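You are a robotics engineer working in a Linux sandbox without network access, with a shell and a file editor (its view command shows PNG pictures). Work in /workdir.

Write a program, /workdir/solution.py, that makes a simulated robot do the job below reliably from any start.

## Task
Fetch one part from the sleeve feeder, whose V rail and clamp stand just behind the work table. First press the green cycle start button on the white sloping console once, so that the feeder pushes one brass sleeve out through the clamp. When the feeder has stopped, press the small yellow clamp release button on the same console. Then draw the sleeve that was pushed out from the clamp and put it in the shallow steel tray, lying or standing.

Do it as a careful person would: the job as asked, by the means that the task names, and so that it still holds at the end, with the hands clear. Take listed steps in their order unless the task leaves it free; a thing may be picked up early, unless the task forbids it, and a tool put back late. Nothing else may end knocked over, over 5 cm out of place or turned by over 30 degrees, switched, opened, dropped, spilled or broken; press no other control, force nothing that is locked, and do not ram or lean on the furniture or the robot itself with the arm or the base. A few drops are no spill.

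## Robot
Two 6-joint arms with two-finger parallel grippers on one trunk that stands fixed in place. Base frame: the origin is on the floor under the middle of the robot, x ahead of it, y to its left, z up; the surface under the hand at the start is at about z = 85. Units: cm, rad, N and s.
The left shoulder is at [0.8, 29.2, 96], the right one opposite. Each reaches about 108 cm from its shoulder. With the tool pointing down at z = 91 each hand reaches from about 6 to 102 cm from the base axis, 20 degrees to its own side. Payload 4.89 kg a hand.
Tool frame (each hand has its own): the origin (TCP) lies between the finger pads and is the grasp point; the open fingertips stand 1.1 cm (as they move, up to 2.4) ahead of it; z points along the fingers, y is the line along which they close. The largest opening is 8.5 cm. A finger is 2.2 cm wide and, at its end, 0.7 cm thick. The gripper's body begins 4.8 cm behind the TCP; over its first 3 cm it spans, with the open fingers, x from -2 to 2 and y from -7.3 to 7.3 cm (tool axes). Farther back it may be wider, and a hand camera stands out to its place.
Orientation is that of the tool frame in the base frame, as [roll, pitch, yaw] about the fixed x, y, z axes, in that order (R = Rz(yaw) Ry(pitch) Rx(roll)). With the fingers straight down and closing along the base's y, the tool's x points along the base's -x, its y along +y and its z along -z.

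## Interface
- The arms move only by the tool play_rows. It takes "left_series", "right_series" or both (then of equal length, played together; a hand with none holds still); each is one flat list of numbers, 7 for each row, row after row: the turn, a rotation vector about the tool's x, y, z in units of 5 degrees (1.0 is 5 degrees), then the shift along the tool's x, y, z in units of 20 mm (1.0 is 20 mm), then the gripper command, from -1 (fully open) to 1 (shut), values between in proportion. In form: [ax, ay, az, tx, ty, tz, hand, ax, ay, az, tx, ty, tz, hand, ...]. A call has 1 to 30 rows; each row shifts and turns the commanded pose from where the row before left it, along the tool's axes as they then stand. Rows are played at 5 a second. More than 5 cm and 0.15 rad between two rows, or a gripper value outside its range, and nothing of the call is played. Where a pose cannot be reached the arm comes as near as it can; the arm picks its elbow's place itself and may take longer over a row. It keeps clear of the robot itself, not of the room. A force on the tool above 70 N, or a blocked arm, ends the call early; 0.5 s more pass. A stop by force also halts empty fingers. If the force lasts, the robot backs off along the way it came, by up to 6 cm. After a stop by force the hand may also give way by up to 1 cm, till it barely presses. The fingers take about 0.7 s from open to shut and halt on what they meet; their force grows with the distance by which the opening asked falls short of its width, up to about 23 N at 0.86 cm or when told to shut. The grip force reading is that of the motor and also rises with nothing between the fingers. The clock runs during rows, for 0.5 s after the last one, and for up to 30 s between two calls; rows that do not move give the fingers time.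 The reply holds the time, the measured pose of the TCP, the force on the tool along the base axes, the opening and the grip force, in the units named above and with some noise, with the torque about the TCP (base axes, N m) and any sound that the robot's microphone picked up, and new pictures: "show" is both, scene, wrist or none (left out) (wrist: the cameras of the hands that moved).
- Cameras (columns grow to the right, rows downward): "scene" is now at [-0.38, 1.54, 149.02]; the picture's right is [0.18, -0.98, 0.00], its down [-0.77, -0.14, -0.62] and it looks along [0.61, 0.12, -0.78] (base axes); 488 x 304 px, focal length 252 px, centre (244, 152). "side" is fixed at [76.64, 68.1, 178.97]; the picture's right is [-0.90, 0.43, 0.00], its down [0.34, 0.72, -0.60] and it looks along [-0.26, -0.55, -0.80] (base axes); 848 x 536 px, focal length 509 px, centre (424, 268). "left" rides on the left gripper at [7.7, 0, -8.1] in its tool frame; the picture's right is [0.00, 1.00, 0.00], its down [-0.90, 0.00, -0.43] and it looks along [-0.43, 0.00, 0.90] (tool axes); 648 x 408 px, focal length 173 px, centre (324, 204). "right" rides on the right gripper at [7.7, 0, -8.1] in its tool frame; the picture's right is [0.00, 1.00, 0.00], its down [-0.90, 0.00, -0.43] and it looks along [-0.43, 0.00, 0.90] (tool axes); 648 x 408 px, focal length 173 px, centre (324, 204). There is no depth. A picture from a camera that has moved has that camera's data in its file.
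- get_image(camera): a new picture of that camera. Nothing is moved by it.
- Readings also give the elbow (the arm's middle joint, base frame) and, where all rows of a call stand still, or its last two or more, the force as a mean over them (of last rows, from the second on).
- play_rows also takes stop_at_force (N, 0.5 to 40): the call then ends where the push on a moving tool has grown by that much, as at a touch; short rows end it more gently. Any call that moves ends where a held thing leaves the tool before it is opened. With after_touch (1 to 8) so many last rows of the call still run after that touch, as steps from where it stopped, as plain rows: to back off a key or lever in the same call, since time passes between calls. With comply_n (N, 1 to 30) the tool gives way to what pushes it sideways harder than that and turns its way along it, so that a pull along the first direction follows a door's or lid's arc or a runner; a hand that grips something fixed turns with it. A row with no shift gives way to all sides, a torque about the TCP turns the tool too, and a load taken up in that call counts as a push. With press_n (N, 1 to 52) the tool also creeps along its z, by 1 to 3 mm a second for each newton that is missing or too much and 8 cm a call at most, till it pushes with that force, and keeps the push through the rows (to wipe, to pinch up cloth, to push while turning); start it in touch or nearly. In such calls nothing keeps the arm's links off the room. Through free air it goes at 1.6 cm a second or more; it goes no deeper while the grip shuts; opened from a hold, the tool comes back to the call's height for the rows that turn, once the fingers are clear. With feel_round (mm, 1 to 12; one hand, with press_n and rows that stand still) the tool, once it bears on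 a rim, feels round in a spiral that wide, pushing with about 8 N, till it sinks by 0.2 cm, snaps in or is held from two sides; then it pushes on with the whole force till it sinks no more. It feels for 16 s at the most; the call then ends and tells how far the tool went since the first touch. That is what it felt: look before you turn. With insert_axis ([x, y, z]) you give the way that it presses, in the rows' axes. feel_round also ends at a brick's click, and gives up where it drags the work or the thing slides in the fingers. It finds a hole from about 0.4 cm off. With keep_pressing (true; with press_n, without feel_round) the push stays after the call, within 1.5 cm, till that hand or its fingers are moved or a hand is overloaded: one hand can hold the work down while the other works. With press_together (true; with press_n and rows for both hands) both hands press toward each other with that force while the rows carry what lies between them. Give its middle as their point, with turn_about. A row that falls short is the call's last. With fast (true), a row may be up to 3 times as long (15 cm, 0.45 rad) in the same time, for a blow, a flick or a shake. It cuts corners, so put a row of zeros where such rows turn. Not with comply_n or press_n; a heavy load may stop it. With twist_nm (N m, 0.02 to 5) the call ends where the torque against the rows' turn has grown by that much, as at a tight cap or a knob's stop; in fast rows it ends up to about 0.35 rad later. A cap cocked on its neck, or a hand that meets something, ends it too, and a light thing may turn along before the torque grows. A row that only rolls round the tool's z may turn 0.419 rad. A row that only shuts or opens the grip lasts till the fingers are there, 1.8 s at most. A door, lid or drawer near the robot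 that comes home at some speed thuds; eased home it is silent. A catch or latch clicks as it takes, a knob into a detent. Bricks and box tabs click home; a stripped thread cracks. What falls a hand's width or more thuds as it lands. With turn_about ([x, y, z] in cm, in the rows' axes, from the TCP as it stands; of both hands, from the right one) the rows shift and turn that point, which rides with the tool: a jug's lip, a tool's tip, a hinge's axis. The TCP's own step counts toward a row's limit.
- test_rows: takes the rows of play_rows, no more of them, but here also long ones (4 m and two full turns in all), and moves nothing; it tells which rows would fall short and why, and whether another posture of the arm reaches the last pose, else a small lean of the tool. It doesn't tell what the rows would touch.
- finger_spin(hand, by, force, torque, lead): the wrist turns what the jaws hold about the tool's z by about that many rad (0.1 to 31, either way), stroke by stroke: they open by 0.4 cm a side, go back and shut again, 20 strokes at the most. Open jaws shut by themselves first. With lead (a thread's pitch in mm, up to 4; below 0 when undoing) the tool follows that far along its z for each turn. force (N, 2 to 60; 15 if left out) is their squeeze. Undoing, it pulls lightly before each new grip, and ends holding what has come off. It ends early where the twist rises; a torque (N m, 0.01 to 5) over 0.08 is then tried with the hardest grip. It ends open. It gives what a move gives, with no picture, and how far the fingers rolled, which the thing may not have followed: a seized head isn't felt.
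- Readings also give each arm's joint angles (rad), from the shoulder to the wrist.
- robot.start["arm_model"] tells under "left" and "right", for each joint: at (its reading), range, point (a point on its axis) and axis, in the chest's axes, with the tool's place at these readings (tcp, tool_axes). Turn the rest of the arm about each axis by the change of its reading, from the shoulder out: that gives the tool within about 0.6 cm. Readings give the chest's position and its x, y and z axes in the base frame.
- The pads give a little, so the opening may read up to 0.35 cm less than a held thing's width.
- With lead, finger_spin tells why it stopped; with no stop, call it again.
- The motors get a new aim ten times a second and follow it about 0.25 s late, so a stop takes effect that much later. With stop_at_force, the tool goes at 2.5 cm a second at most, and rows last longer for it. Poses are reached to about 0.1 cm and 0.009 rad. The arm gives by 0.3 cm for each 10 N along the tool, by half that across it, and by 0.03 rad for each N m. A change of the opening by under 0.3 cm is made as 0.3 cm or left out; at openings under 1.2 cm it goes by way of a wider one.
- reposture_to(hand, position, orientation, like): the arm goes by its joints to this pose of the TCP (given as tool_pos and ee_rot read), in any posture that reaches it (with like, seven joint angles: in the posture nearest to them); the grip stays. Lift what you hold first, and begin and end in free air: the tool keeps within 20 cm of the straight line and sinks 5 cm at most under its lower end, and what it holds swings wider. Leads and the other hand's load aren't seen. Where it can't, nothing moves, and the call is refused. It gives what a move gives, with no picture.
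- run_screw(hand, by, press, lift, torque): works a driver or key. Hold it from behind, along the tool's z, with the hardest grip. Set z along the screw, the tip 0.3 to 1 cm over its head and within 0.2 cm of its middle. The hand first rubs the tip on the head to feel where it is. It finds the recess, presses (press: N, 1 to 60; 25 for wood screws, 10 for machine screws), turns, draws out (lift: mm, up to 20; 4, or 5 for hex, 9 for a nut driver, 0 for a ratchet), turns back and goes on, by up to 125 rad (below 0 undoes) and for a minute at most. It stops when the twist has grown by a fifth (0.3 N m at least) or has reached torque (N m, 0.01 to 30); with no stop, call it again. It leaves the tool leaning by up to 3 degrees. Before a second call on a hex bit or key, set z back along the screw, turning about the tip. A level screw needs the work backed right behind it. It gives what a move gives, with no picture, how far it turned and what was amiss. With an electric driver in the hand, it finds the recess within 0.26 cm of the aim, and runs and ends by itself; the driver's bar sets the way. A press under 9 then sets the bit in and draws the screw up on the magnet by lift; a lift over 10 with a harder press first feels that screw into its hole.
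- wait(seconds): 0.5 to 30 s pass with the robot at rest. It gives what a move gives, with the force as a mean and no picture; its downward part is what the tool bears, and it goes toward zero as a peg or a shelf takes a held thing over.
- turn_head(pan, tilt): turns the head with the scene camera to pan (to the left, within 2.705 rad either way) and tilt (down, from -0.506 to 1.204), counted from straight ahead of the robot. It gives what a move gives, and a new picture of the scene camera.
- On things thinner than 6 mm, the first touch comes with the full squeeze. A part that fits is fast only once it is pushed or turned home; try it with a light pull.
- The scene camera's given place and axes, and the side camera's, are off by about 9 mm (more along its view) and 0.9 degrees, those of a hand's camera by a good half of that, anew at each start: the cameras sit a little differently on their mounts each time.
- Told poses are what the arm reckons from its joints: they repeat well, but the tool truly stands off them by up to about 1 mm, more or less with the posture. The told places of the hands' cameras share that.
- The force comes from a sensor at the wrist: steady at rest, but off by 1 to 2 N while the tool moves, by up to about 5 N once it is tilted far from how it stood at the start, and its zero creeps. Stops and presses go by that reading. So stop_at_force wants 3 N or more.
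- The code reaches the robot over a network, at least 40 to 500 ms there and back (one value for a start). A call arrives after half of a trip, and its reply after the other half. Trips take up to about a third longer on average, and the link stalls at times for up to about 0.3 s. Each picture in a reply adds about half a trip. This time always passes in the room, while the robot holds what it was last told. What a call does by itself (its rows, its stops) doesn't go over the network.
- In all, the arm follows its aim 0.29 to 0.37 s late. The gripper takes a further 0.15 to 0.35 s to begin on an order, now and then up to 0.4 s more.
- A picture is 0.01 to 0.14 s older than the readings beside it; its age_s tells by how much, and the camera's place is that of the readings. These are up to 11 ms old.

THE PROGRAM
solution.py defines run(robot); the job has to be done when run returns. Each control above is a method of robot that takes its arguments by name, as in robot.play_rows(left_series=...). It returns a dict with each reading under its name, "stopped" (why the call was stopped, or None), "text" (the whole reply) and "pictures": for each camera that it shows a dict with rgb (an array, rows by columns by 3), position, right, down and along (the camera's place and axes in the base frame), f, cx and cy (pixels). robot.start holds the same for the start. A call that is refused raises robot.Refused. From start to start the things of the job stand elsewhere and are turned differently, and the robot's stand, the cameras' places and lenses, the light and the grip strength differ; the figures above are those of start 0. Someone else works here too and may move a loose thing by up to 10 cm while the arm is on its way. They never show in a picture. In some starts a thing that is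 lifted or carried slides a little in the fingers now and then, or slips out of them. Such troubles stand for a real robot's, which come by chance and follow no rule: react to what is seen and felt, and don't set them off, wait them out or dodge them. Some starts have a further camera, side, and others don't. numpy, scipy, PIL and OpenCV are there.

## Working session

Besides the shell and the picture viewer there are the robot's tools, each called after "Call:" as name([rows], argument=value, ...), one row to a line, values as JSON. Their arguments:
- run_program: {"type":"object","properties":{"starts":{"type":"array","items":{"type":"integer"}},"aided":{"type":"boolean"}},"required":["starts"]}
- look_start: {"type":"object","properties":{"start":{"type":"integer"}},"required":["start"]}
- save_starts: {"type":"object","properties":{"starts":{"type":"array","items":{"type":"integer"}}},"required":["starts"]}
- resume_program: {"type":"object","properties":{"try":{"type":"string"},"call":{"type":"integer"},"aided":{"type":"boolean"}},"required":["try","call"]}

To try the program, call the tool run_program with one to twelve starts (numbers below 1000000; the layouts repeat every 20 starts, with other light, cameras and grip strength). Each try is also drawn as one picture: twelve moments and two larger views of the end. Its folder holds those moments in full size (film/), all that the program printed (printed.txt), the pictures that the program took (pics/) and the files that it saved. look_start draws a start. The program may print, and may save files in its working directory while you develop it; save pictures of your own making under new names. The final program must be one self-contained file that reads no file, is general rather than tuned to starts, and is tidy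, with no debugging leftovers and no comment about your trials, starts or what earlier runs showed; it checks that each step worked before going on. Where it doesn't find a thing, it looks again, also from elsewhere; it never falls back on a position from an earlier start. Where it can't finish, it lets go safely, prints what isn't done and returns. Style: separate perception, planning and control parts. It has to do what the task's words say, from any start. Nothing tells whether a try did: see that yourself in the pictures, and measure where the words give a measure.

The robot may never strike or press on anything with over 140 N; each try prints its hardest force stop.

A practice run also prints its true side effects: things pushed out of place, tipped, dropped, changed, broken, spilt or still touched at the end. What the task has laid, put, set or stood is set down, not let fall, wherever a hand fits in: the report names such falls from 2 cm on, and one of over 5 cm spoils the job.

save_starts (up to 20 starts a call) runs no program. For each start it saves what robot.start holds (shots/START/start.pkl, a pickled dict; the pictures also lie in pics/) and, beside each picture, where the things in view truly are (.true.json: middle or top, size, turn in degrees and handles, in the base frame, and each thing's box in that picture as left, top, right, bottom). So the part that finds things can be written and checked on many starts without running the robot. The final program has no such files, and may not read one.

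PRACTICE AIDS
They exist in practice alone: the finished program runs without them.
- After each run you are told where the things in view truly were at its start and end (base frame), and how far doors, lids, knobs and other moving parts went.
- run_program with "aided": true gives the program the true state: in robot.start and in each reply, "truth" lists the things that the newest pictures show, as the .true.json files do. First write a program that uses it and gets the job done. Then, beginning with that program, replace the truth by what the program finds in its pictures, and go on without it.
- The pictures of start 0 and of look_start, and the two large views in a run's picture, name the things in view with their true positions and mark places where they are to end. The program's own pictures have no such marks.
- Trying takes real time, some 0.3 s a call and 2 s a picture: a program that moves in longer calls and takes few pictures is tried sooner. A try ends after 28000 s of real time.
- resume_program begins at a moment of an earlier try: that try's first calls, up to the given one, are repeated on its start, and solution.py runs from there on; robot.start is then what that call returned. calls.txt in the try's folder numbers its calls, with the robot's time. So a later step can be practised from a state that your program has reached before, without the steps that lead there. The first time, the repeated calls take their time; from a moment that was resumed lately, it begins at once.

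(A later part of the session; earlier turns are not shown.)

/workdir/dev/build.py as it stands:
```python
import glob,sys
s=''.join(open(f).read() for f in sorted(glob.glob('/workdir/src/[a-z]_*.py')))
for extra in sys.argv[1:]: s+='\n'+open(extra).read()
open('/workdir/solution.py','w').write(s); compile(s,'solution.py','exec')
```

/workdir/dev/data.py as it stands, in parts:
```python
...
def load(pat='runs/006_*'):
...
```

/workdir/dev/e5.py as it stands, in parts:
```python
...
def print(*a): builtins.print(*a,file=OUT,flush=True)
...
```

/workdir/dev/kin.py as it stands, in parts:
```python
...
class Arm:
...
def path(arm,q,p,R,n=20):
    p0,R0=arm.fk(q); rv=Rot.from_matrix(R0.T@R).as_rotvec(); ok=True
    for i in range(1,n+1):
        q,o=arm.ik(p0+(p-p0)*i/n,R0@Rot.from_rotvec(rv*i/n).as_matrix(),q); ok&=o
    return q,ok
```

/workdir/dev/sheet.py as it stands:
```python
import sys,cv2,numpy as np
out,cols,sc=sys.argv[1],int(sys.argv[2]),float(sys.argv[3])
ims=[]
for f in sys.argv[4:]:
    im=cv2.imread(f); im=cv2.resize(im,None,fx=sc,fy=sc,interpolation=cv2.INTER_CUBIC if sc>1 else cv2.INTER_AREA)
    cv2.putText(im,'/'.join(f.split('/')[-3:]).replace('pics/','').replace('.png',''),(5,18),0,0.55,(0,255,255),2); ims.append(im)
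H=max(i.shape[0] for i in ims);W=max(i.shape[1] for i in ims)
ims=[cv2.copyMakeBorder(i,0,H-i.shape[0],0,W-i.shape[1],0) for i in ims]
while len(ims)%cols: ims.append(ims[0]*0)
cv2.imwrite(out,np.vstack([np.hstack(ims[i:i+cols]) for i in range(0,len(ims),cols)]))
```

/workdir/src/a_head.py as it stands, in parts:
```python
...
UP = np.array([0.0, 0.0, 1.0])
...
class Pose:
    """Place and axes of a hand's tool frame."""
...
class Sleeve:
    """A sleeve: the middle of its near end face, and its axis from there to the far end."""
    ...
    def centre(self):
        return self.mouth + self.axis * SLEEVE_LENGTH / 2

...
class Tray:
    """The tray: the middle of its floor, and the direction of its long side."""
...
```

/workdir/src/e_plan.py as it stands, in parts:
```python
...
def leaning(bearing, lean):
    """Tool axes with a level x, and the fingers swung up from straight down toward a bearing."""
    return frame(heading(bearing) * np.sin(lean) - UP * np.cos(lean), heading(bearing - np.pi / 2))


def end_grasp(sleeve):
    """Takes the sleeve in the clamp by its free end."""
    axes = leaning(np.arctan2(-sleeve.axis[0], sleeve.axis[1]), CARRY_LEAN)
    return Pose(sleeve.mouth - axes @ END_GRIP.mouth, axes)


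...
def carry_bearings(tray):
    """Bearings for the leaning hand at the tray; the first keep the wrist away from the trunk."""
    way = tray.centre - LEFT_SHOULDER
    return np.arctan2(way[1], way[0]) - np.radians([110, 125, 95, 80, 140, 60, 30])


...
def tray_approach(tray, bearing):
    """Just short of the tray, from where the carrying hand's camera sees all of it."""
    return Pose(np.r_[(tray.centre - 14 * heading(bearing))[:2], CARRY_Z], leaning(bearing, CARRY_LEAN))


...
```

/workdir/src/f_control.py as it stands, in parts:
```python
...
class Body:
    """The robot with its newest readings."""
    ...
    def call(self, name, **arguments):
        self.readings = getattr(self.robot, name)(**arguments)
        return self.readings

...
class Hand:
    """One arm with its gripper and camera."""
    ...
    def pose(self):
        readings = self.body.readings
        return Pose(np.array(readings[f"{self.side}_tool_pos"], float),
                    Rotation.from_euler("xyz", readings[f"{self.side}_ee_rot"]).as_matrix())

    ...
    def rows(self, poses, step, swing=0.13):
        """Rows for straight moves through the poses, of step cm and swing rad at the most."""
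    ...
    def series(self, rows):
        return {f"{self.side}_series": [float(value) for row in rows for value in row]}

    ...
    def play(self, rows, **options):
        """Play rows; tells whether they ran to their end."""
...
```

View /workdir/dev/s.png

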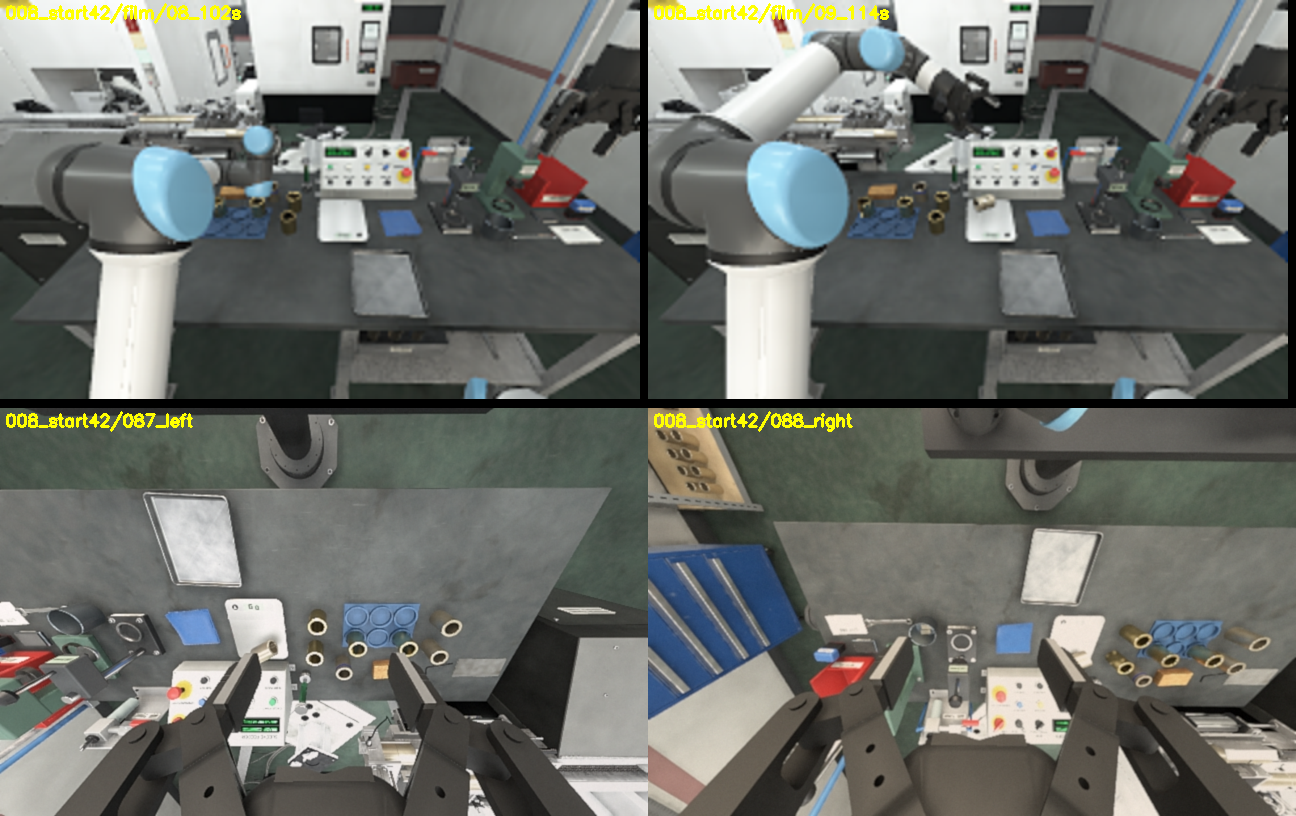

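```bash
cd /workdir; cat dev/kin.py dev/carry.py dev/data.py; python - <<'E'
import pickle,numpy as np
s=pickle.load(open('/workdir/shots/0/start.pkl','rb'))
import pprint; pprint.pprint(s['arm_model']['left'],width=200)
E
```

```text
import numpy as np, pickle
from scipy.spatial.transform import Rotation as Rot
class Arm:
    def __init__(s,start,hand):
        m=start['arm_model'][hand]
        s.at=np.array(m['at']); s.pt=np.array(m['point']); s.ax=np.array(m['axis']); s.rng=np.array(m['range'])
        s.tcp=np.array(m['tcp']); s.R=np.array(m['tool_axes']).T
        s.c=np.array(start['chest position']); s.act=[0,1,3,4,5,6]
    def fk(s,q,full=False):
        R=np.eye(3); t=np.zeros(3); P=[];A=[]
        for i in s.act:
            P.append(R@s.pt[i]+t+s.c); a=s.ax[i]/np.linalg.norm(s.ax[i]); A.append(R@a)
            Ri=Rot.from_rotvec(a*(q[i]-s.at[i])).as_matrix()
            t=t+R@(s.pt[i]-Ri@s.pt[i]); R=R@Ri
        p=R@s.tcp+t+s.c
        return (p,R@s.R,np.array(P),np.array(A)) if full else (p,R@s.R)
    def ik(s,p,R,q0,it=100):
        q=np.array(q0,float)
        for k in range(it):
            pp,RR,P,A=s.fk(q,True)
            e=np.r_[p-pp,30*Rot.from_matrix(R@RR.T).as_rotvec()]
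            if np.linalg.norm(e)<0.01: return q,True
            J=np.vstack([np.cross(A,pp-P).T,30*A.T])
            d=J.T@np.linalg.solve(J@J.T+1.0*np.eye(6),e)
            d*=min(1,0.3/np.abs(d).max())
            q[s.act]+=d; q=np.clip(q,s.rng[:,0],s.rng[:,1])
        return q,False
def frame(z,x):
    z=np.array(z,float); z/=np.linalg.norm(z); x=np.array(x,float); x-=z*(x@z); x/=np.linalg.norm(x)
    return np.c_[x,np.cross(z,x),z]
def path(arm,q,p,R,n=20):
    p0,R0=arm.fk(q); rv=Rot.from_matrix(R0.T@R).as_rotvec(); ok=True
    for i in range(1,n+1):
        q,o=arm.ik(p0+(p-p0)*i/n,R0@Rot.from_rotvec(rv*i/n).as_matrix(),q); ok&=o
    return q,ok
import sys,pickle,glob,numpy as np
from scipy.spatial.transform import Rotation as Rot
for d in sorted(sum([glob.glob(a) for a in sys.argv[1:]],[])):
    L=pickle.load(open(d+'/log.pkl','rb')); o=[]
    for tag,c,r in L:
        if tag in('d6','back','mid','hover','low','touch'):
            s=r['state']; R=Rot.from_euler('xyz',s['left_ee_rot']).as_matrix()
            t=[t for t in r['truth'] if t['name']=='brass sleeve'][0]
            rel=R.T@(np.array(t['centre'])-s['left_tool_pos'])
            o.append('%s(%.1f %.1f t%d w%.2f)'%(tag[:2],rel[0],rel[2],t['tilt'],s['left_width']))
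            g=s['left_grasp_force']; z=s['left_tool_pos'][2]
    txt=open(d+'/out.txt').read()
    print(d[-2:],g,' '.join(o),z,txt.count('click'),txt.count('STOP'))
import pickle,glob,numpy as np
def load(pat='runs/006_*'):
    out={}
    for d in sorted(glob.glob(pat)):
        L=pickle.load(open(d+'/log.pkl','rb')); e={}
        for tag,c,r in L:
            if tag=='start': e['start']=r
            else: e[tag]=r['pictures'][c]; e[tag]['truth']=r['truth']; e[tag]['state']=r.get('state')
        T={t['name']:t for t in e['start']['truth'][::-1]}
        e['g']=np.round((np.array(T['cycle start button']['centre'])-[2.5,3.2,95.8])/5)*5+[2.5,3.2,95.8]
        e['tray']=T['blank tray']
        out[d.split('start')[-1]]=e
    return out
{'at': [0.38589, -0.22009, 0.0, 1.42977, 1.20969, 1.57045, 0.38607],
 'axis': [[0.0, 0.0, -1.0], [0.3764, 0.9264, 0.0], [0.0, 0.0, 0.0], [0.3764, 0.9264, 0.0], [-0.3764, -0.9264, 0.0], [0.9264, -0.3764, 0.0002], [-0.0001, 0.0004, 1.0]],
 'point': [[6.0, 42.0, 0.0], [0.81, 29.22, 0.0], [0.81, 29.22, 0.0], [-2.86, 44.85, 41.47], [31.11, 31.04, 55.33], [26.33, 19.28, 55.33], [35.6, 15.51, 45.33]],
 'range': [[-2.96706, 2.96706], [-1.65806, 1.95477], [0.0, 0.0], [0.03491, 2.86234], [-1.15192, 4.76475], [-2.96706, 2.96706], [-3.05433, 3.05433]],
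 'slides': [False, False, False, False, False, False, False],
 'tcp': [35.6, 15.5, 31.13],
 'tool_axes': [[-1.0, -0.0001, -0.0001], [-0.0001, 1.0, -0.0004], [0.0001, -0.0004, -1.0]]}
```

```bash
cd /workdir; python dev/sheet.py dev/s.png 2 1.2 runs/008_start42/pics/048_left.png runs/008_start42/pics/050_left.png runs/008_start42/pics/052_left.png runs/008_start42/pics/045_left.png
```

```text
(no output)
```

View /workdir/dev/s.png

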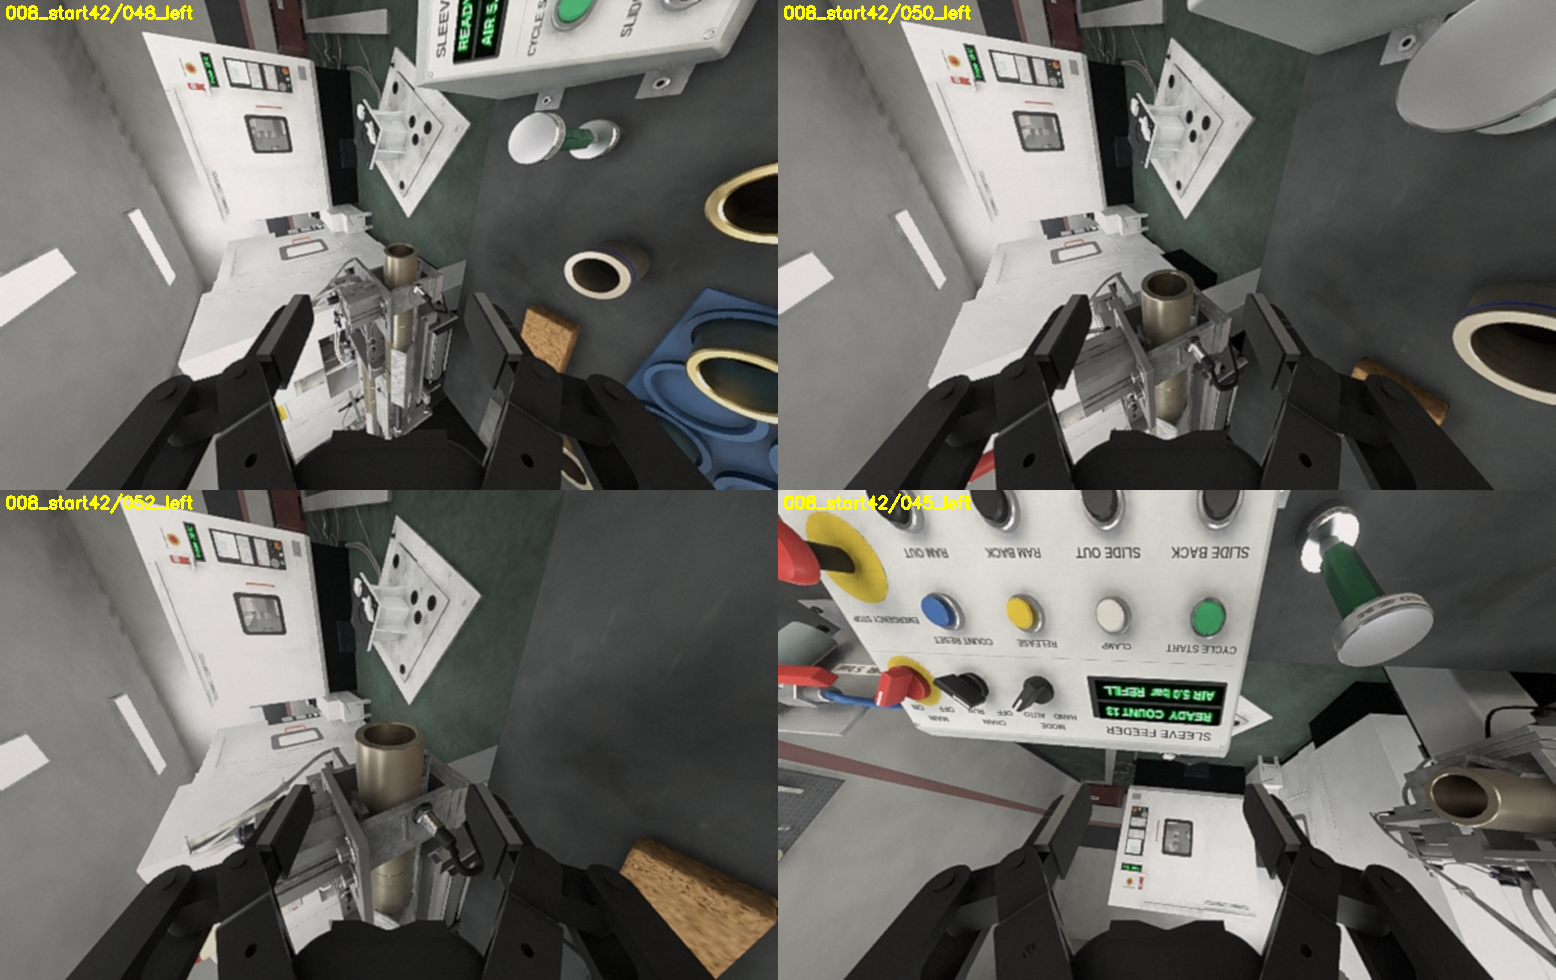

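```bash
cd /workdir; cat > dev/k2.py <<'E'
import sys,pickle,numpy as np,json,glob
sys.path.insert(0,'dev'); sys.path.insert(0,'.')
from kin import Arm,path
import os; os.system('python dev/build.py'); import solution as S
np.set_printoptions(precision=1,suppress=True,linewidth=200)
for n in range(20):
    st=pickle.load(open(f'shots/{n}/start.pkl','rb')); arm=Arm(st,'left')
    T={}
    for f in glob.glob(f'shots/{n}/pics/*.true.json'):
        for t in json.load(open(f))['things']: T[t['name']]=t
    g=np.array(T['cycle start button']['centre']); tray=S.Tray(np.array(T['blank tray']['top']),0)
    sl=S.Sleeve(g+[11,24.85,9],np.array([0,1.,0])); G=S.end_grasp(sl)
    q,ok=path(arm,np.array(st['left_joint angles']),G.position,G.axes)
    print(n,g[:2],tray.centre[:2],ok,end=' ')
    for L in (70,75,80):
        qq=q.copy(); ax=S.leaning(0,np.radians(L)); qq,o=path(arm,qq,G.position+[-15,-6,3],ax)
        res=''
        for b in S.carry_bearings(tray)[:5]:
            A=S.tray_approach(tray,b); q2,o2=path(arm,qq,A.position+[0,0,1],S.leaning(b,np.radians(L)),40)
            res+='y' if o and o2 else '.'
        print(L,res,end=' ')
    print(q)
E
python dev/k2.py
```

```text
0 [82.5  3.2] [33.5 27.1] True 70 yyyyy 75 yyyyy 80 yyyyy [-0.   0.7  0.   1.4  3.2  1.6  1.6]
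1 [87.5  3.2] [39.3 10.9] True 70 yyyy. 75 yyyy. 80 yyyy. [-0.   0.8  0.   1.2  3.1  1.6  1.6]
2 [92.5 -1.8] [ 45.6 -17.1] True 70 ...y. 75 ...y. 80 ...y. [0.1 1.  0.  0.9 2.9 1.6 1.6]
3 [87.5  3.2] [39.9 -5.6] True 70 y.yy. 75 y.yy. 80 y.yy. [-0.   0.8  0.   1.2  3.1  1.6  1.6]
4 [87.5 -1.8] [40.9 -1.3] True 70 y.yy. 75 y.yy. 80 y.yy. [0.1 0.9 0.  1.1 3.  1.6 1.6]
5 [87.5  3.2] [41.1 -6.5] True 70 y.yy. 75 y.yy. 80 ..yy. [-0.   0.8  0.   1.2  3.1  1.6  1.6]
6 [87.5  3.2] [40.3 13.6] True 70 yyyyy 75 yyyyy 80 yyyyy [-0.   0.8  0.   1.2  3.1  1.6  1.6]
7 [92.5  3.2] [44.2  2.1] True 70 y.yy. 75 y.yy. 80 y.yy. [-0.   1.   0.   0.9  2.9  1.6  1.6]
8 [87.5  3.2] [36.7 20.1] True 70 yyyyy 75 yyyyy 80 yyyyy [-0.   0.8  0.   1.2  3.1  1.6  1.6]
9 [82.5  8.2] [36.8 32.7] True 70 yyyyy 75 yyyyy 80 yyyyy [-0.1  0.7  0.   1.4  3.2  1.5  1.5]
10 [92.5  8.2] [42.9  2.2] True 70 yyyy. 75 y.yy. 80 y.yy. [-0.1  0.9  0.   1.   3.   1.5  1.5]
11 [92.5  8.2] [43.3 31.6] True 70 yyyyy 75 yyyyy 80 yyyyy [-0.1  0.9  0.   1.   3.   1.5  1.5]
12 [92.5  3.2] [46.7  9. ] True 70 yyyy. 75 yyyy. 80 yyyy. [-0.   1.   0.   0.9  2.9  1.6  1.6]
13 [87.5 -1.8] [39.5  2.7] True 70 yyyy. 75 yyyy. 80 yyyy. [0.1 0.9 0.  1.1 3.  1.6 1.6]
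14 [87.5  3.2] [39.8 28.6] True 70 yyyyy 75 yyyyy 80 yyyyy [-0.   0.8  0.   1.2  3.1  1.6  1.6]
15 [87.5  3.2] [39.6 -4.8] True 70 y.yy. 75 y.yy. 80 y.yy. [-0.   0.8  0.   1.2  3.1  1.6  1.6]
16 [82.5  3.2] [35.7 24.8] True 70 yyyyy 75 yyyyy 80 yyyyy [-0.   0.7  0.   1.4  3.2  1.6  1.6]
17 [92.5  3.2] [43.2 27.3] True 70 yyyyy 75 yyyyy 80 yyyyy [-0.   1.   0.   0.9  2.9  1.6  1.6]
18 [87.5 -1.8] [37.1 23.6] True 70 yyyyy 75 yyyyy 80 yyyyy [0.1 0.9 0.  1.1 3.  1.6 1.6]
19 [87.5  3.2] [39.1 18. ] True 70 yyyyy 75 yyyyy 80 yyyyy [-0.   0.8  0.   1.2  3.1  1.6  1.6]
```

```bash
cd /workdir; cat > dev/x_lean.py <<'E'
def run(robot):
    body=Body(robot); h=Hand(body,'left'); h.command=1.0
    def rep(tag):
        r=body.call('play_rows',**h.series([[0]*6+[1]]),show='wrist')
        T=[t for t in r['truth'] if t['name']=='brass sleeve']
        c=min([(np.array(t['centre'])-h.pose.position)@h.pose.axes for t in T],key=np.linalg.norm) if T else None
        print(tag,'%.1f'%r['clock'],h.pose.position,c,h.width,r['left_grasp_force'],r['left_joint angles'],r['stopped'])
    tray=Tray(np.array(TRAYXY+[85.4]),0); b=carry_bearings(tray)[BI]
    L=np.radians(LEAN)
    back=Pose(h.pose.position+[-15,0,3],leaning(0,L))
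    print(h.play(h.rows([back],2.0)))
    goal=Pose(tray_approach(tray,b).position+UP,leaning(b,L))
    print(h.play(h.rows([goal],3.0)), body.readings['stopped'],h.pose.position)
    rep('end')
TRAYXY=[45.6,-17.0]; BI=2; LEAN=80
E
python dev/build.py dev/trace.py dev/x_lean.py; for s in 50 53; do grep -n "feel play_rows\|find_tray\|find_held" runs/008_start$s/out.txt | cut -c1-200; done; cat runs/008_start50/calls.txt | sed -n 44,60p;  cat runs/008_start53/calls.txt | sed -n 44,60p
```

```text
3:    find_tray Tray(centre=([43.3,  2.2, 85.4]), yaw=np.float64(1.1580972450961737)) rating 0.94
41:69.8 feel play_rows left [103.67, 34.27, 104.65] F [-1.2, -3.3, 1.8] w 8.48 0.1  
43:76.3 feel play_rows left [103.66, 28.31, 104.66] F [-0.8, -3.6, 1.6] w 5.4 23.4  
46:    find_held_sleeve Sleeve(mouth=([-0.67, -0.  , -2.  ]), axis=([-0.32,  0.  ,  0.95])) rating 0.85
47:    find_tray Tray(centre=([43. ,  2.2, 85.4]), yaw=np.float64(1.1580972450961737)) rating 0.95
49:94.7 feel play_rows left [42.4, 3.38, 91.45] F [0.4, 1.7, -4.3] w 5.32 21.5  
50:96.4 feel play_rows left [42.41, 3.39, 90.72] F [0.5, 1.1, -4.1] w 5.32 21.6 stopped in row 6 (left hand): the force on the tool changed by as much as was asked; the commanded pose now lies on the 
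57:    find_tray Tray(centre=([42.8,  2.3, 85.4]), yaw=np.float64(1.1480972450961737)) rating 0.99
63:    find_tray Tray(centre=([43.1,  2.3, 85.4]), yaw=np.float64(1.1580972450961737)) rating 0.97
67:    find_tray Tray(centre=([42.8,  2.2, 85.4]), yaw=np.float64(1.1480972450961737)) rating 0.99
72:    find_tray Tray(centre=([42.9,  2.2, 85.4]), yaw=np.float64(1.1480972450961737)) rating 0.99
3:    find_tray Tray(centre=([39.5,  3.2, 85.4]), yaw=np.float64(-0.42269908169872344)) rating 0.98
41:80.3 feel play_rows left [98.99, 24.24, 104.61] F [-1.2, 0.3, -0.2] w 8.48 0.0  
43:86.9 feel play_rows left [98.94, 18.29, 104.61] F [-1.0, 0.8, -1.2] w 5.32 24.6  
46:    find_held_sleeve Sleeve(mouth=([ 0.94, -0.  , -0.7 ]), axis=([-0.89,  0.  ,  0.45])) rating 0.83
47:    find_tray Tray(centre=([39.7,  2.8, 85.4]), yaw=np.float64(-0.4326990816987235)) rating 0.91
49:103.4 feel play_rows left [38.98, 4.84, 89.02] F [-1.0, 0.5, -6.1] w 5.32 23.9  
50:105.6 feel play_rows left [38.94, 4.84, 87.93] F [-1.1, 0.0, -5.2] w 5.32 23.7 stopped in row 8 (left hand): the force on the tool changed by as much as was asked; the commanded pose now lies on th
57:    find_tray Tray(centre=([39.5,  2.6, 85.4]), yaw=np.float64(-0.43269908169872345)) rating 0.98
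44 50.2 s play_rows
45 50.3 s test_rows
46 54.5 s play_rows
47 59.2 s play_rows
48 63.5 s play_rows
49 65.4 s play_rows
50 66.3 s play_rows
51 69.8 s play_rows
52 72.1 s play_rows
53 76.3 s play_rows
54 79.5 s play_rows
55 79.5 s test_rows
56 84.8 s play_rows
57 84.9 s get_image
58 90.4 s play_rows
59 94.7 s play_rows
60 96.4 s play_rows
44 60.1 s play_rows
45 60.4 s test_rows
46 64.4 s play_rows
47 69.3 s play_rows
48 73.4 s play_rows
49 75.6 s play_rows
50 76.7 s play_rows
51 80.3 s play_rows
52 82.8 s play_rows
53 86.9 s play_rows
54 90.3 s play_rows
55 90.5 s test_rows
56 95.8 s play_rows
57 96.0 s get_image
58 99.5 s play_rows
59 103.4 s play_rows
60 105.6 s play_rows
```

Call:
resume_program(try="008_start42", call=53, aided=true)

```text
start 42: the program ran to its end; ended at 108 s after 3 calls; force stops 0; side effects: rail sleeve is still touched; picture: runs/011_start42/film.png
truly, at the start (base frame, cm): cycle start button middle [92.5, -1.8, 95.8], slid to -0.0 (shut 0.0, open 0.4); clamp release button middle [92.5, -17.0, 95.8], slid to -0.0 (shut 0.0, open 0.4); brass sleeve middle [103.5, 33.3, 104.8], turned -180.0 degrees; blank tray top [45.6, -17.1, 85.4], turned 178.0 degrees; gauge plunger middle [71.0, -46.0, 105.2], slid to -0.0 (shut 0.0, open 5.2); steel tray middle [45.6, -17.1, 86.1], turned 178.0 degrees; turned brass sleeve middle [67.0, 13.0, 88.3], turned 20.0 degrees; cleaning cloth middle [71.0, -27.0, 85.3], its own corners [[64.3, -21.1, 85.1], [64.2, -21.7, 85.3], [64.6, -21.6, 85.4], [64.9, -21.2, 85.6]], 27% lying open; parts scale tare button middle [62.9, -11.5, 86.9], slid to -0.0 (shut 0.0, open 0.2); offcut tin middle [66.0, -58.5, 88.0], turned -90.0 degrees
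truly, at the end (base frame, cm): cycle start button middle [92.5, -1.8, 95.8], slid to -0.0 (shut 0.0, open 0.4); clamp release button middle [92.5, -17.0, 95.8], slid to -0.0 (shut 0.0, open 0.4); brass sleeve middle [60.5, -10.5, 107.2], turned 34.0 degrees; blank tray top [45.6, -17.1, 85.4], turned 178.0 degrees; parts scale tare button middle [62.9, -11.5, 86.9], slid to -0.0 (shut 0.0, open 0.2); parts scale middle [71.5, -6.0, 85.9], turned -90.0 degrees; steel tray middle [45.6, -17.1, 86.1], turned 178.0 degrees; turned brass sleeve middle [67.0, 13.0, 88.3], turned 20.0 degrees; cleaning cloth middle [71.0, -27.0, 85.3], its own corners [[64.3, -21.1, 85.1], [64.2, -21.7, 85.3], [64.6, -21.6, 85.4], [64.9, -21.2, 85.6]], 27% lying open; slide out button middle [87.0, -9.4, 92.2], slid to -0.0 (shut 0.0, open 0.4); slide back button middle [87.0, -1.8, 92.2], slid to -0.0 (shut 0.0, open 0.4); ram back button middle [87.0, -17.0, 92.2], slid to -0.0 (shut 0.0, open 0.4); turned brass sleeve middle [78.5, 12.0, 88.3], turned 67.0 degrees; ram out button middle [87.0, -24.6, 92.2], slid to -0.0 (shut 0.0, open 0.4); clamp button middle [92.5, -9.4, 95.8], slid to -0.0 (shut 0.0, open 0.4); gauge plunger middle [71.0, -46.0, 105.2], slid to -0.0 (shut 0.0, open 5.2)
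truly, parts that move: cycle start button slides from 0 (shut) to 4 (open) mm: -0 at the start, -0 to -0 on the way, -0 at the end; clamp release button slides from 0 (shut) to 4 (open) mm: -0 at the start, -0 to -0 on the way, -0 at the end; gauge plunger slides from 0 (shut) to 52 (open) mm: -0 at the start, -0 to -0 on the way, -0 at the end; parts scale tare button slides from 0 (shut) to 2 (open) mm: -0 at the start, -0 to -0 on the way, -0 at the end; slide back button slides from 0 (shut) to 4 (open) mm: -0 at the start, -0 to -0 on the way, -0 at the end; slide out button slides from 0 (shut) to 4 (open) mm: -0 at the start, -0 to -0 on the way, -0 at the end; clamp button slides from 0 (shut) to 4 (open) mm: -0 at the start, -0 to -0 on the way, -0 at the end; ram back button slides from 0 (shut) to 4 (open) mm: -0 at the start, -0 to -0 on the way, -0 at the end
True
True None [ 58.96  -9.13 107.22]
end 107.4 [ 58.97  -9.13 107.22] [-2.    0.09 -0.46] 5.36 30.9 [0.312, 1.218, 0.0, 0.082, 0.019, 0.672, -1.332] None
```

```bash
cd /workdir; sed -i 's/^TRAYXY=.*/TRAYXY=[43.3,2.2]; BI=0; LEAN=80/' dev/x_lean.py; python dev/build.py dev/trace.py dev/x_lean.py
```

```text
(no output)
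```

Call:
resume_program(try="008_start50", call=53, aided=true)

```text
start 50: the program ran to its end; ended at 86 s after 3 calls; force stops 0; side effects: rail sleeve is still touched; picture: runs/012_start50/film.png
truly, at the start (base frame, cm): cycle start button middle [92.5, 8.2, 95.8], slid to -0.0 (shut 0.0, open 0.4); clamp release button middle [92.5, -7.0, 95.8], slid to -0.0 (shut 0.0, open 0.4); brass sleeve middle [103.5, 43.3, 104.8], turned 180.0 degrees; blank tray top [42.9, 2.2, 85.4], turned -114.0 degrees; gauge plunger middle [71.0, -36.0, 105.2], slid to -0.0 (shut 0.0, open 5.2); steel tray middle [42.9, 2.2, 86.1], turned -114.0 degrees; turned brass sleeve middle [67.0, 23.0, 88.3], turned 20.0 degrees; cleaning cloth middle [71.0, -17.0, 85.3], its own corners [[64.3, -11.1, 85.1], [64.2, -11.7, 85.3], [64.6, -11.6, 85.4], [64.9, -11.2, 85.6]], 27% lying open; parts scale tare button middle [62.9, -1.5, 86.9], slid to -0.0 (shut 0.0, open 0.2)
truly, at the end (base frame, cm): cycle start button middle [92.5, 8.2, 95.8], slid to -0.0 (shut 0.0, open 0.4); clamp release button middle [92.5, -7.0, 95.8], slid to -0.0 (shut 0.0, open 0.4); brass sleeve middle [57.0, 5.7, 107.3], turned 20.0 degrees; blank tray top [42.9, 2.2, 85.4], turned -114.0 degrees; parts scale tare button middle [62.9, -1.5, 86.9], slid to -0.0 (shut 0.0, open 0.2); steel tray middle [42.9, 2.2, 86.1], turned -114.0 degrees; parts scale middle [71.5, 4.0, 85.9], turned -90.0 degrees; turned brass sleeve middle [67.0, 23.0, 88.3], turned 20.0 degrees; turned brass sleeve middle [78.5, 22.0, 88.3], turned 67.0 degrees; slide back button middle [87.0, 8.2, 92.2], slid to -0.0 (shut 0.0, open 0.4); slide out button middle [87.0, 0.6, 92.2], slid to -0.0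 (shut 0.0, open 0.4); cleaning cloth middle [71.0, -17.0, 85.3], its own corners [[64.3, -11.1, 85.1], [64.2, -11.7, 85.3], [64.6, -11.6, 85.4], [64.9, -11.2, 85.6]], 27% lying open; ram back button middle [87.0, -7.0, 92.2], slid to -0.0 (shut 0.0, open 0.4); turned brass sleeve middle [74.4, 35.0, 88.9], turned -27.0 degrees; gauge plunger middle [71.0, -36.0, 105.2], slid to -0.0 (shut 0.0, open 5.2); clamp button middle [92.5, 0.6, 95.8], slid to -0.0 (shut 0.0, open 0.4)
truly, parts that move: cycle start button slides from 0 (shut) to 4 (open) mm: -0 at the start, -0 to -0 on the way, -0 at the end; clamp release button slides from 0 (shut) to 4 (open) mm: -0 at the start, -0 to -0 on the way, -0 at the end; gauge plunger slides from 0 (shut) to 52 (open) mm: -0 at the start, -0 to -0 on the way, -0 at the end; parts scale tare button slides from 0 (shut) to 2 (open) mm: -0 at the start, -0 to -0 on the way, -0 at the end; slide back button slides from 0 (shut) to 4 (open) mm: -0 at the start, -0 to -0 on the way, -0 at the end; slide out button slides from 0 (shut) to 4 (open) mm: -0 at the start, -0 to -0 on the way, -0 at the end; ram back button slides from 0 (shut) to 4 (open) mm: -0 at the start, -0 to -0 on the way, -0 at the end; clamp button slides from 0 (shut) to 4 (open) mm: -0 at the start, -0 to -0 on the way, -0 at the end
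True
True None [ 56.2    7.69 107.33]
end 85.9 [ 56.21   7.69 107.34] [-2.14  0.03  0.06] 5.37 23.0 [0.157, 0.92, 0.0, 0.656, 0.218, 1.023, -1.457] None
```

Call:
resume_program(try="008_start53", call=53, aided=true)

```text
start 53: the program ran to its end; ended at 97 s after 3 calls; force stops 0; side effects: rail sleeve is still touched; picture: runs/013_start53/film.png
truly, at the start (base frame, cm): cycle start button middle [87.5, -1.8, 95.8], slid to -0.0 (shut 0.0, open 0.4); clamp release button middle [87.5, -17.0, 95.8], slid to -0.0 (shut 0.0, open 0.4); brass sleeve middle [98.5, 33.3, 104.8], turned -180.0 degrees; blank tray top [39.5, 2.7, 85.4], turned -25.0 degrees; steel tray middle [39.5, 2.7, 86.1], turned -25.0 degrees; turned brass sleeve middle [62.0, 13.0, 88.3], turned 20.0 degrees
truly, at the end (base frame, cm): cycle start button middle [87.5, -1.8, 95.8], slid to -0.0 (shut 0.0, open 0.4); clamp release button middle [87.5, -17.0, 95.8], slid to -0.0 (shut 0.0, open 0.4); brass sleeve middle [56.2, 5.3, 107.3], turned -1.0 degrees; blank tray top [39.5, 2.7, 85.4], turned -25.0 degrees; turned brass sleeve middle [62.0, 13.0, 88.3], turned 20.0 degrees; turned brass sleeve middle [73.5, 12.0, 88.3], turned 67.0 degrees; parts scale middle [66.5, -6.0, 85.9], turned -90.0 degrees; parts scale tare button middle [57.9, -11.5, 86.9], slid to -0.0 (shut 0.0, open 0.2); steel tray middle [39.5, 2.7, 86.1], turned -25.0 degrees; turned brass sleeve middle [69.4, 25.0, 88.9], turned -27.0 degrees; slide back button middle [82.0, -1.8, 92.2], slid to -0.0 (shut 0.0, open 0.4); blue-ringed brass sleeve middle [80.0, 21.5, 88.2], turned -121.0 degrees; plug gauge middle [86.0, 8.0, 92.4], turned -80.0 degrees; slide out button middle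 [82.0, -9.4, 92.2], slid to -0.0 (shut 0.0, open 0.4); pocket tray middle [65.5, 32.5, 85.8], turned -90.0 degrees; gauge plunger middle [66.0, -46.0, 105.2], slid to -0.0 (shut 0.0, open 5.2)
truly, parts that move: cycle start button slides from 0 (shut) to 4 (open) mm: -0 at the start, -0 to -0 on the way, -0 at the end; clamp release button slides from 0 (shut) to 4 (open) mm: -0 at the start, -0 to -0 on the way, -0 at the end; gauge plunger slides from 0 (shut) to 52 (open) mm: -0 at the start, -0 to -0 on the way, -0 at the end; slide back button slides from 0 (shut) to 4 (open) mm: -0 at the start, -0 to -0 on the way, -0 at the end; slide out button slides from 0 (shut) to 4 (open) mm: -0 at the start, -0 to -0 on the way, -0 at the end; clamp button slides from 0 (shut) to 4 (open) mm: -0 at the start, -0 to -0 on the way, -0 at the end; parts scale tare button slides from 0 (shut) to 2 (open) mm: -0 at the start, -0 to -0 on the way, -0 at the end; ram back button slides from 0 (shut) to 4 (open) mm: -0 at the start, -0 to -0 on the way, -0 at the end
True
True None [ 56.25   7.59 107.49]
end 96.8 [ 56.26   7.59 107.48] [-2.08  0.    0.97] 5.32 24.2 [0.157, 0.923, 0.0, 0.648, 0.211, 1.019, -1.457] None
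```

```bash
cd /workdir; ls runs/008_start50/pics | grep png | tail -9; ls runs/008_start53/pics | grep png | tail -3; grep -h find_resting runs/008_start*/out.txt | cut -c1-200; python dev/sheet.py dev/s.png 2 1.2 $(ls runs/008_start50/pics/*left.png | tail -2) $(ls runs/008_start53/pics/*left.png | tail -2)
```

```text
070_left.png
083_left.png
086_left.png
092_left.png
093_right.png
096_left.png
099_left.png
102_left.png
104_left.png
071_left.png
083_left.png
086_left.png
    find_resting_sleeve Sleeve(mouth=([37.9 , 14.04, 88.05]), axis=([ 0.48, -0.88,  0.  ])) rating 0.79
    find_resting_sleeve Sleeve(mouth=([34.43, -3.28, 88.05]), axis=([ 0.27, -0.96,  0.  ])) rating 0.54
    find_resting_sleeve Sleeve(mouth=([35.35,  0.23, 88.05]), axis=([ 0.31, -0.95,  0.  ])) rating 0.74
    find_resting_sleeve Sleeve(mouth=([39.95, -3.22, 88.05]), axis=([ 0.31, -0.95,  0.  ])) rating 0.51
    find_resting_sleeve Sleeve(mouth=([41.95,  4.59, 88.05]), axis=([ 0.39, -0.92,  0.  ])) rating 0.62
    find_resting_sleeve None rating 0.34
    find_resting_sleeve None rating 0.34
    find_resting_sleeve Sleeve(mouth=([42.95,  2.45, 92.1 ]), axis=([-0., -0., -1.])) rating 0.36
    find_resting_sleeve Sleeve(mouth=([38.46,  5.91, 88.05]), axis=([ 0.37, -0.93,  0.  ])) rating 0.82
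```

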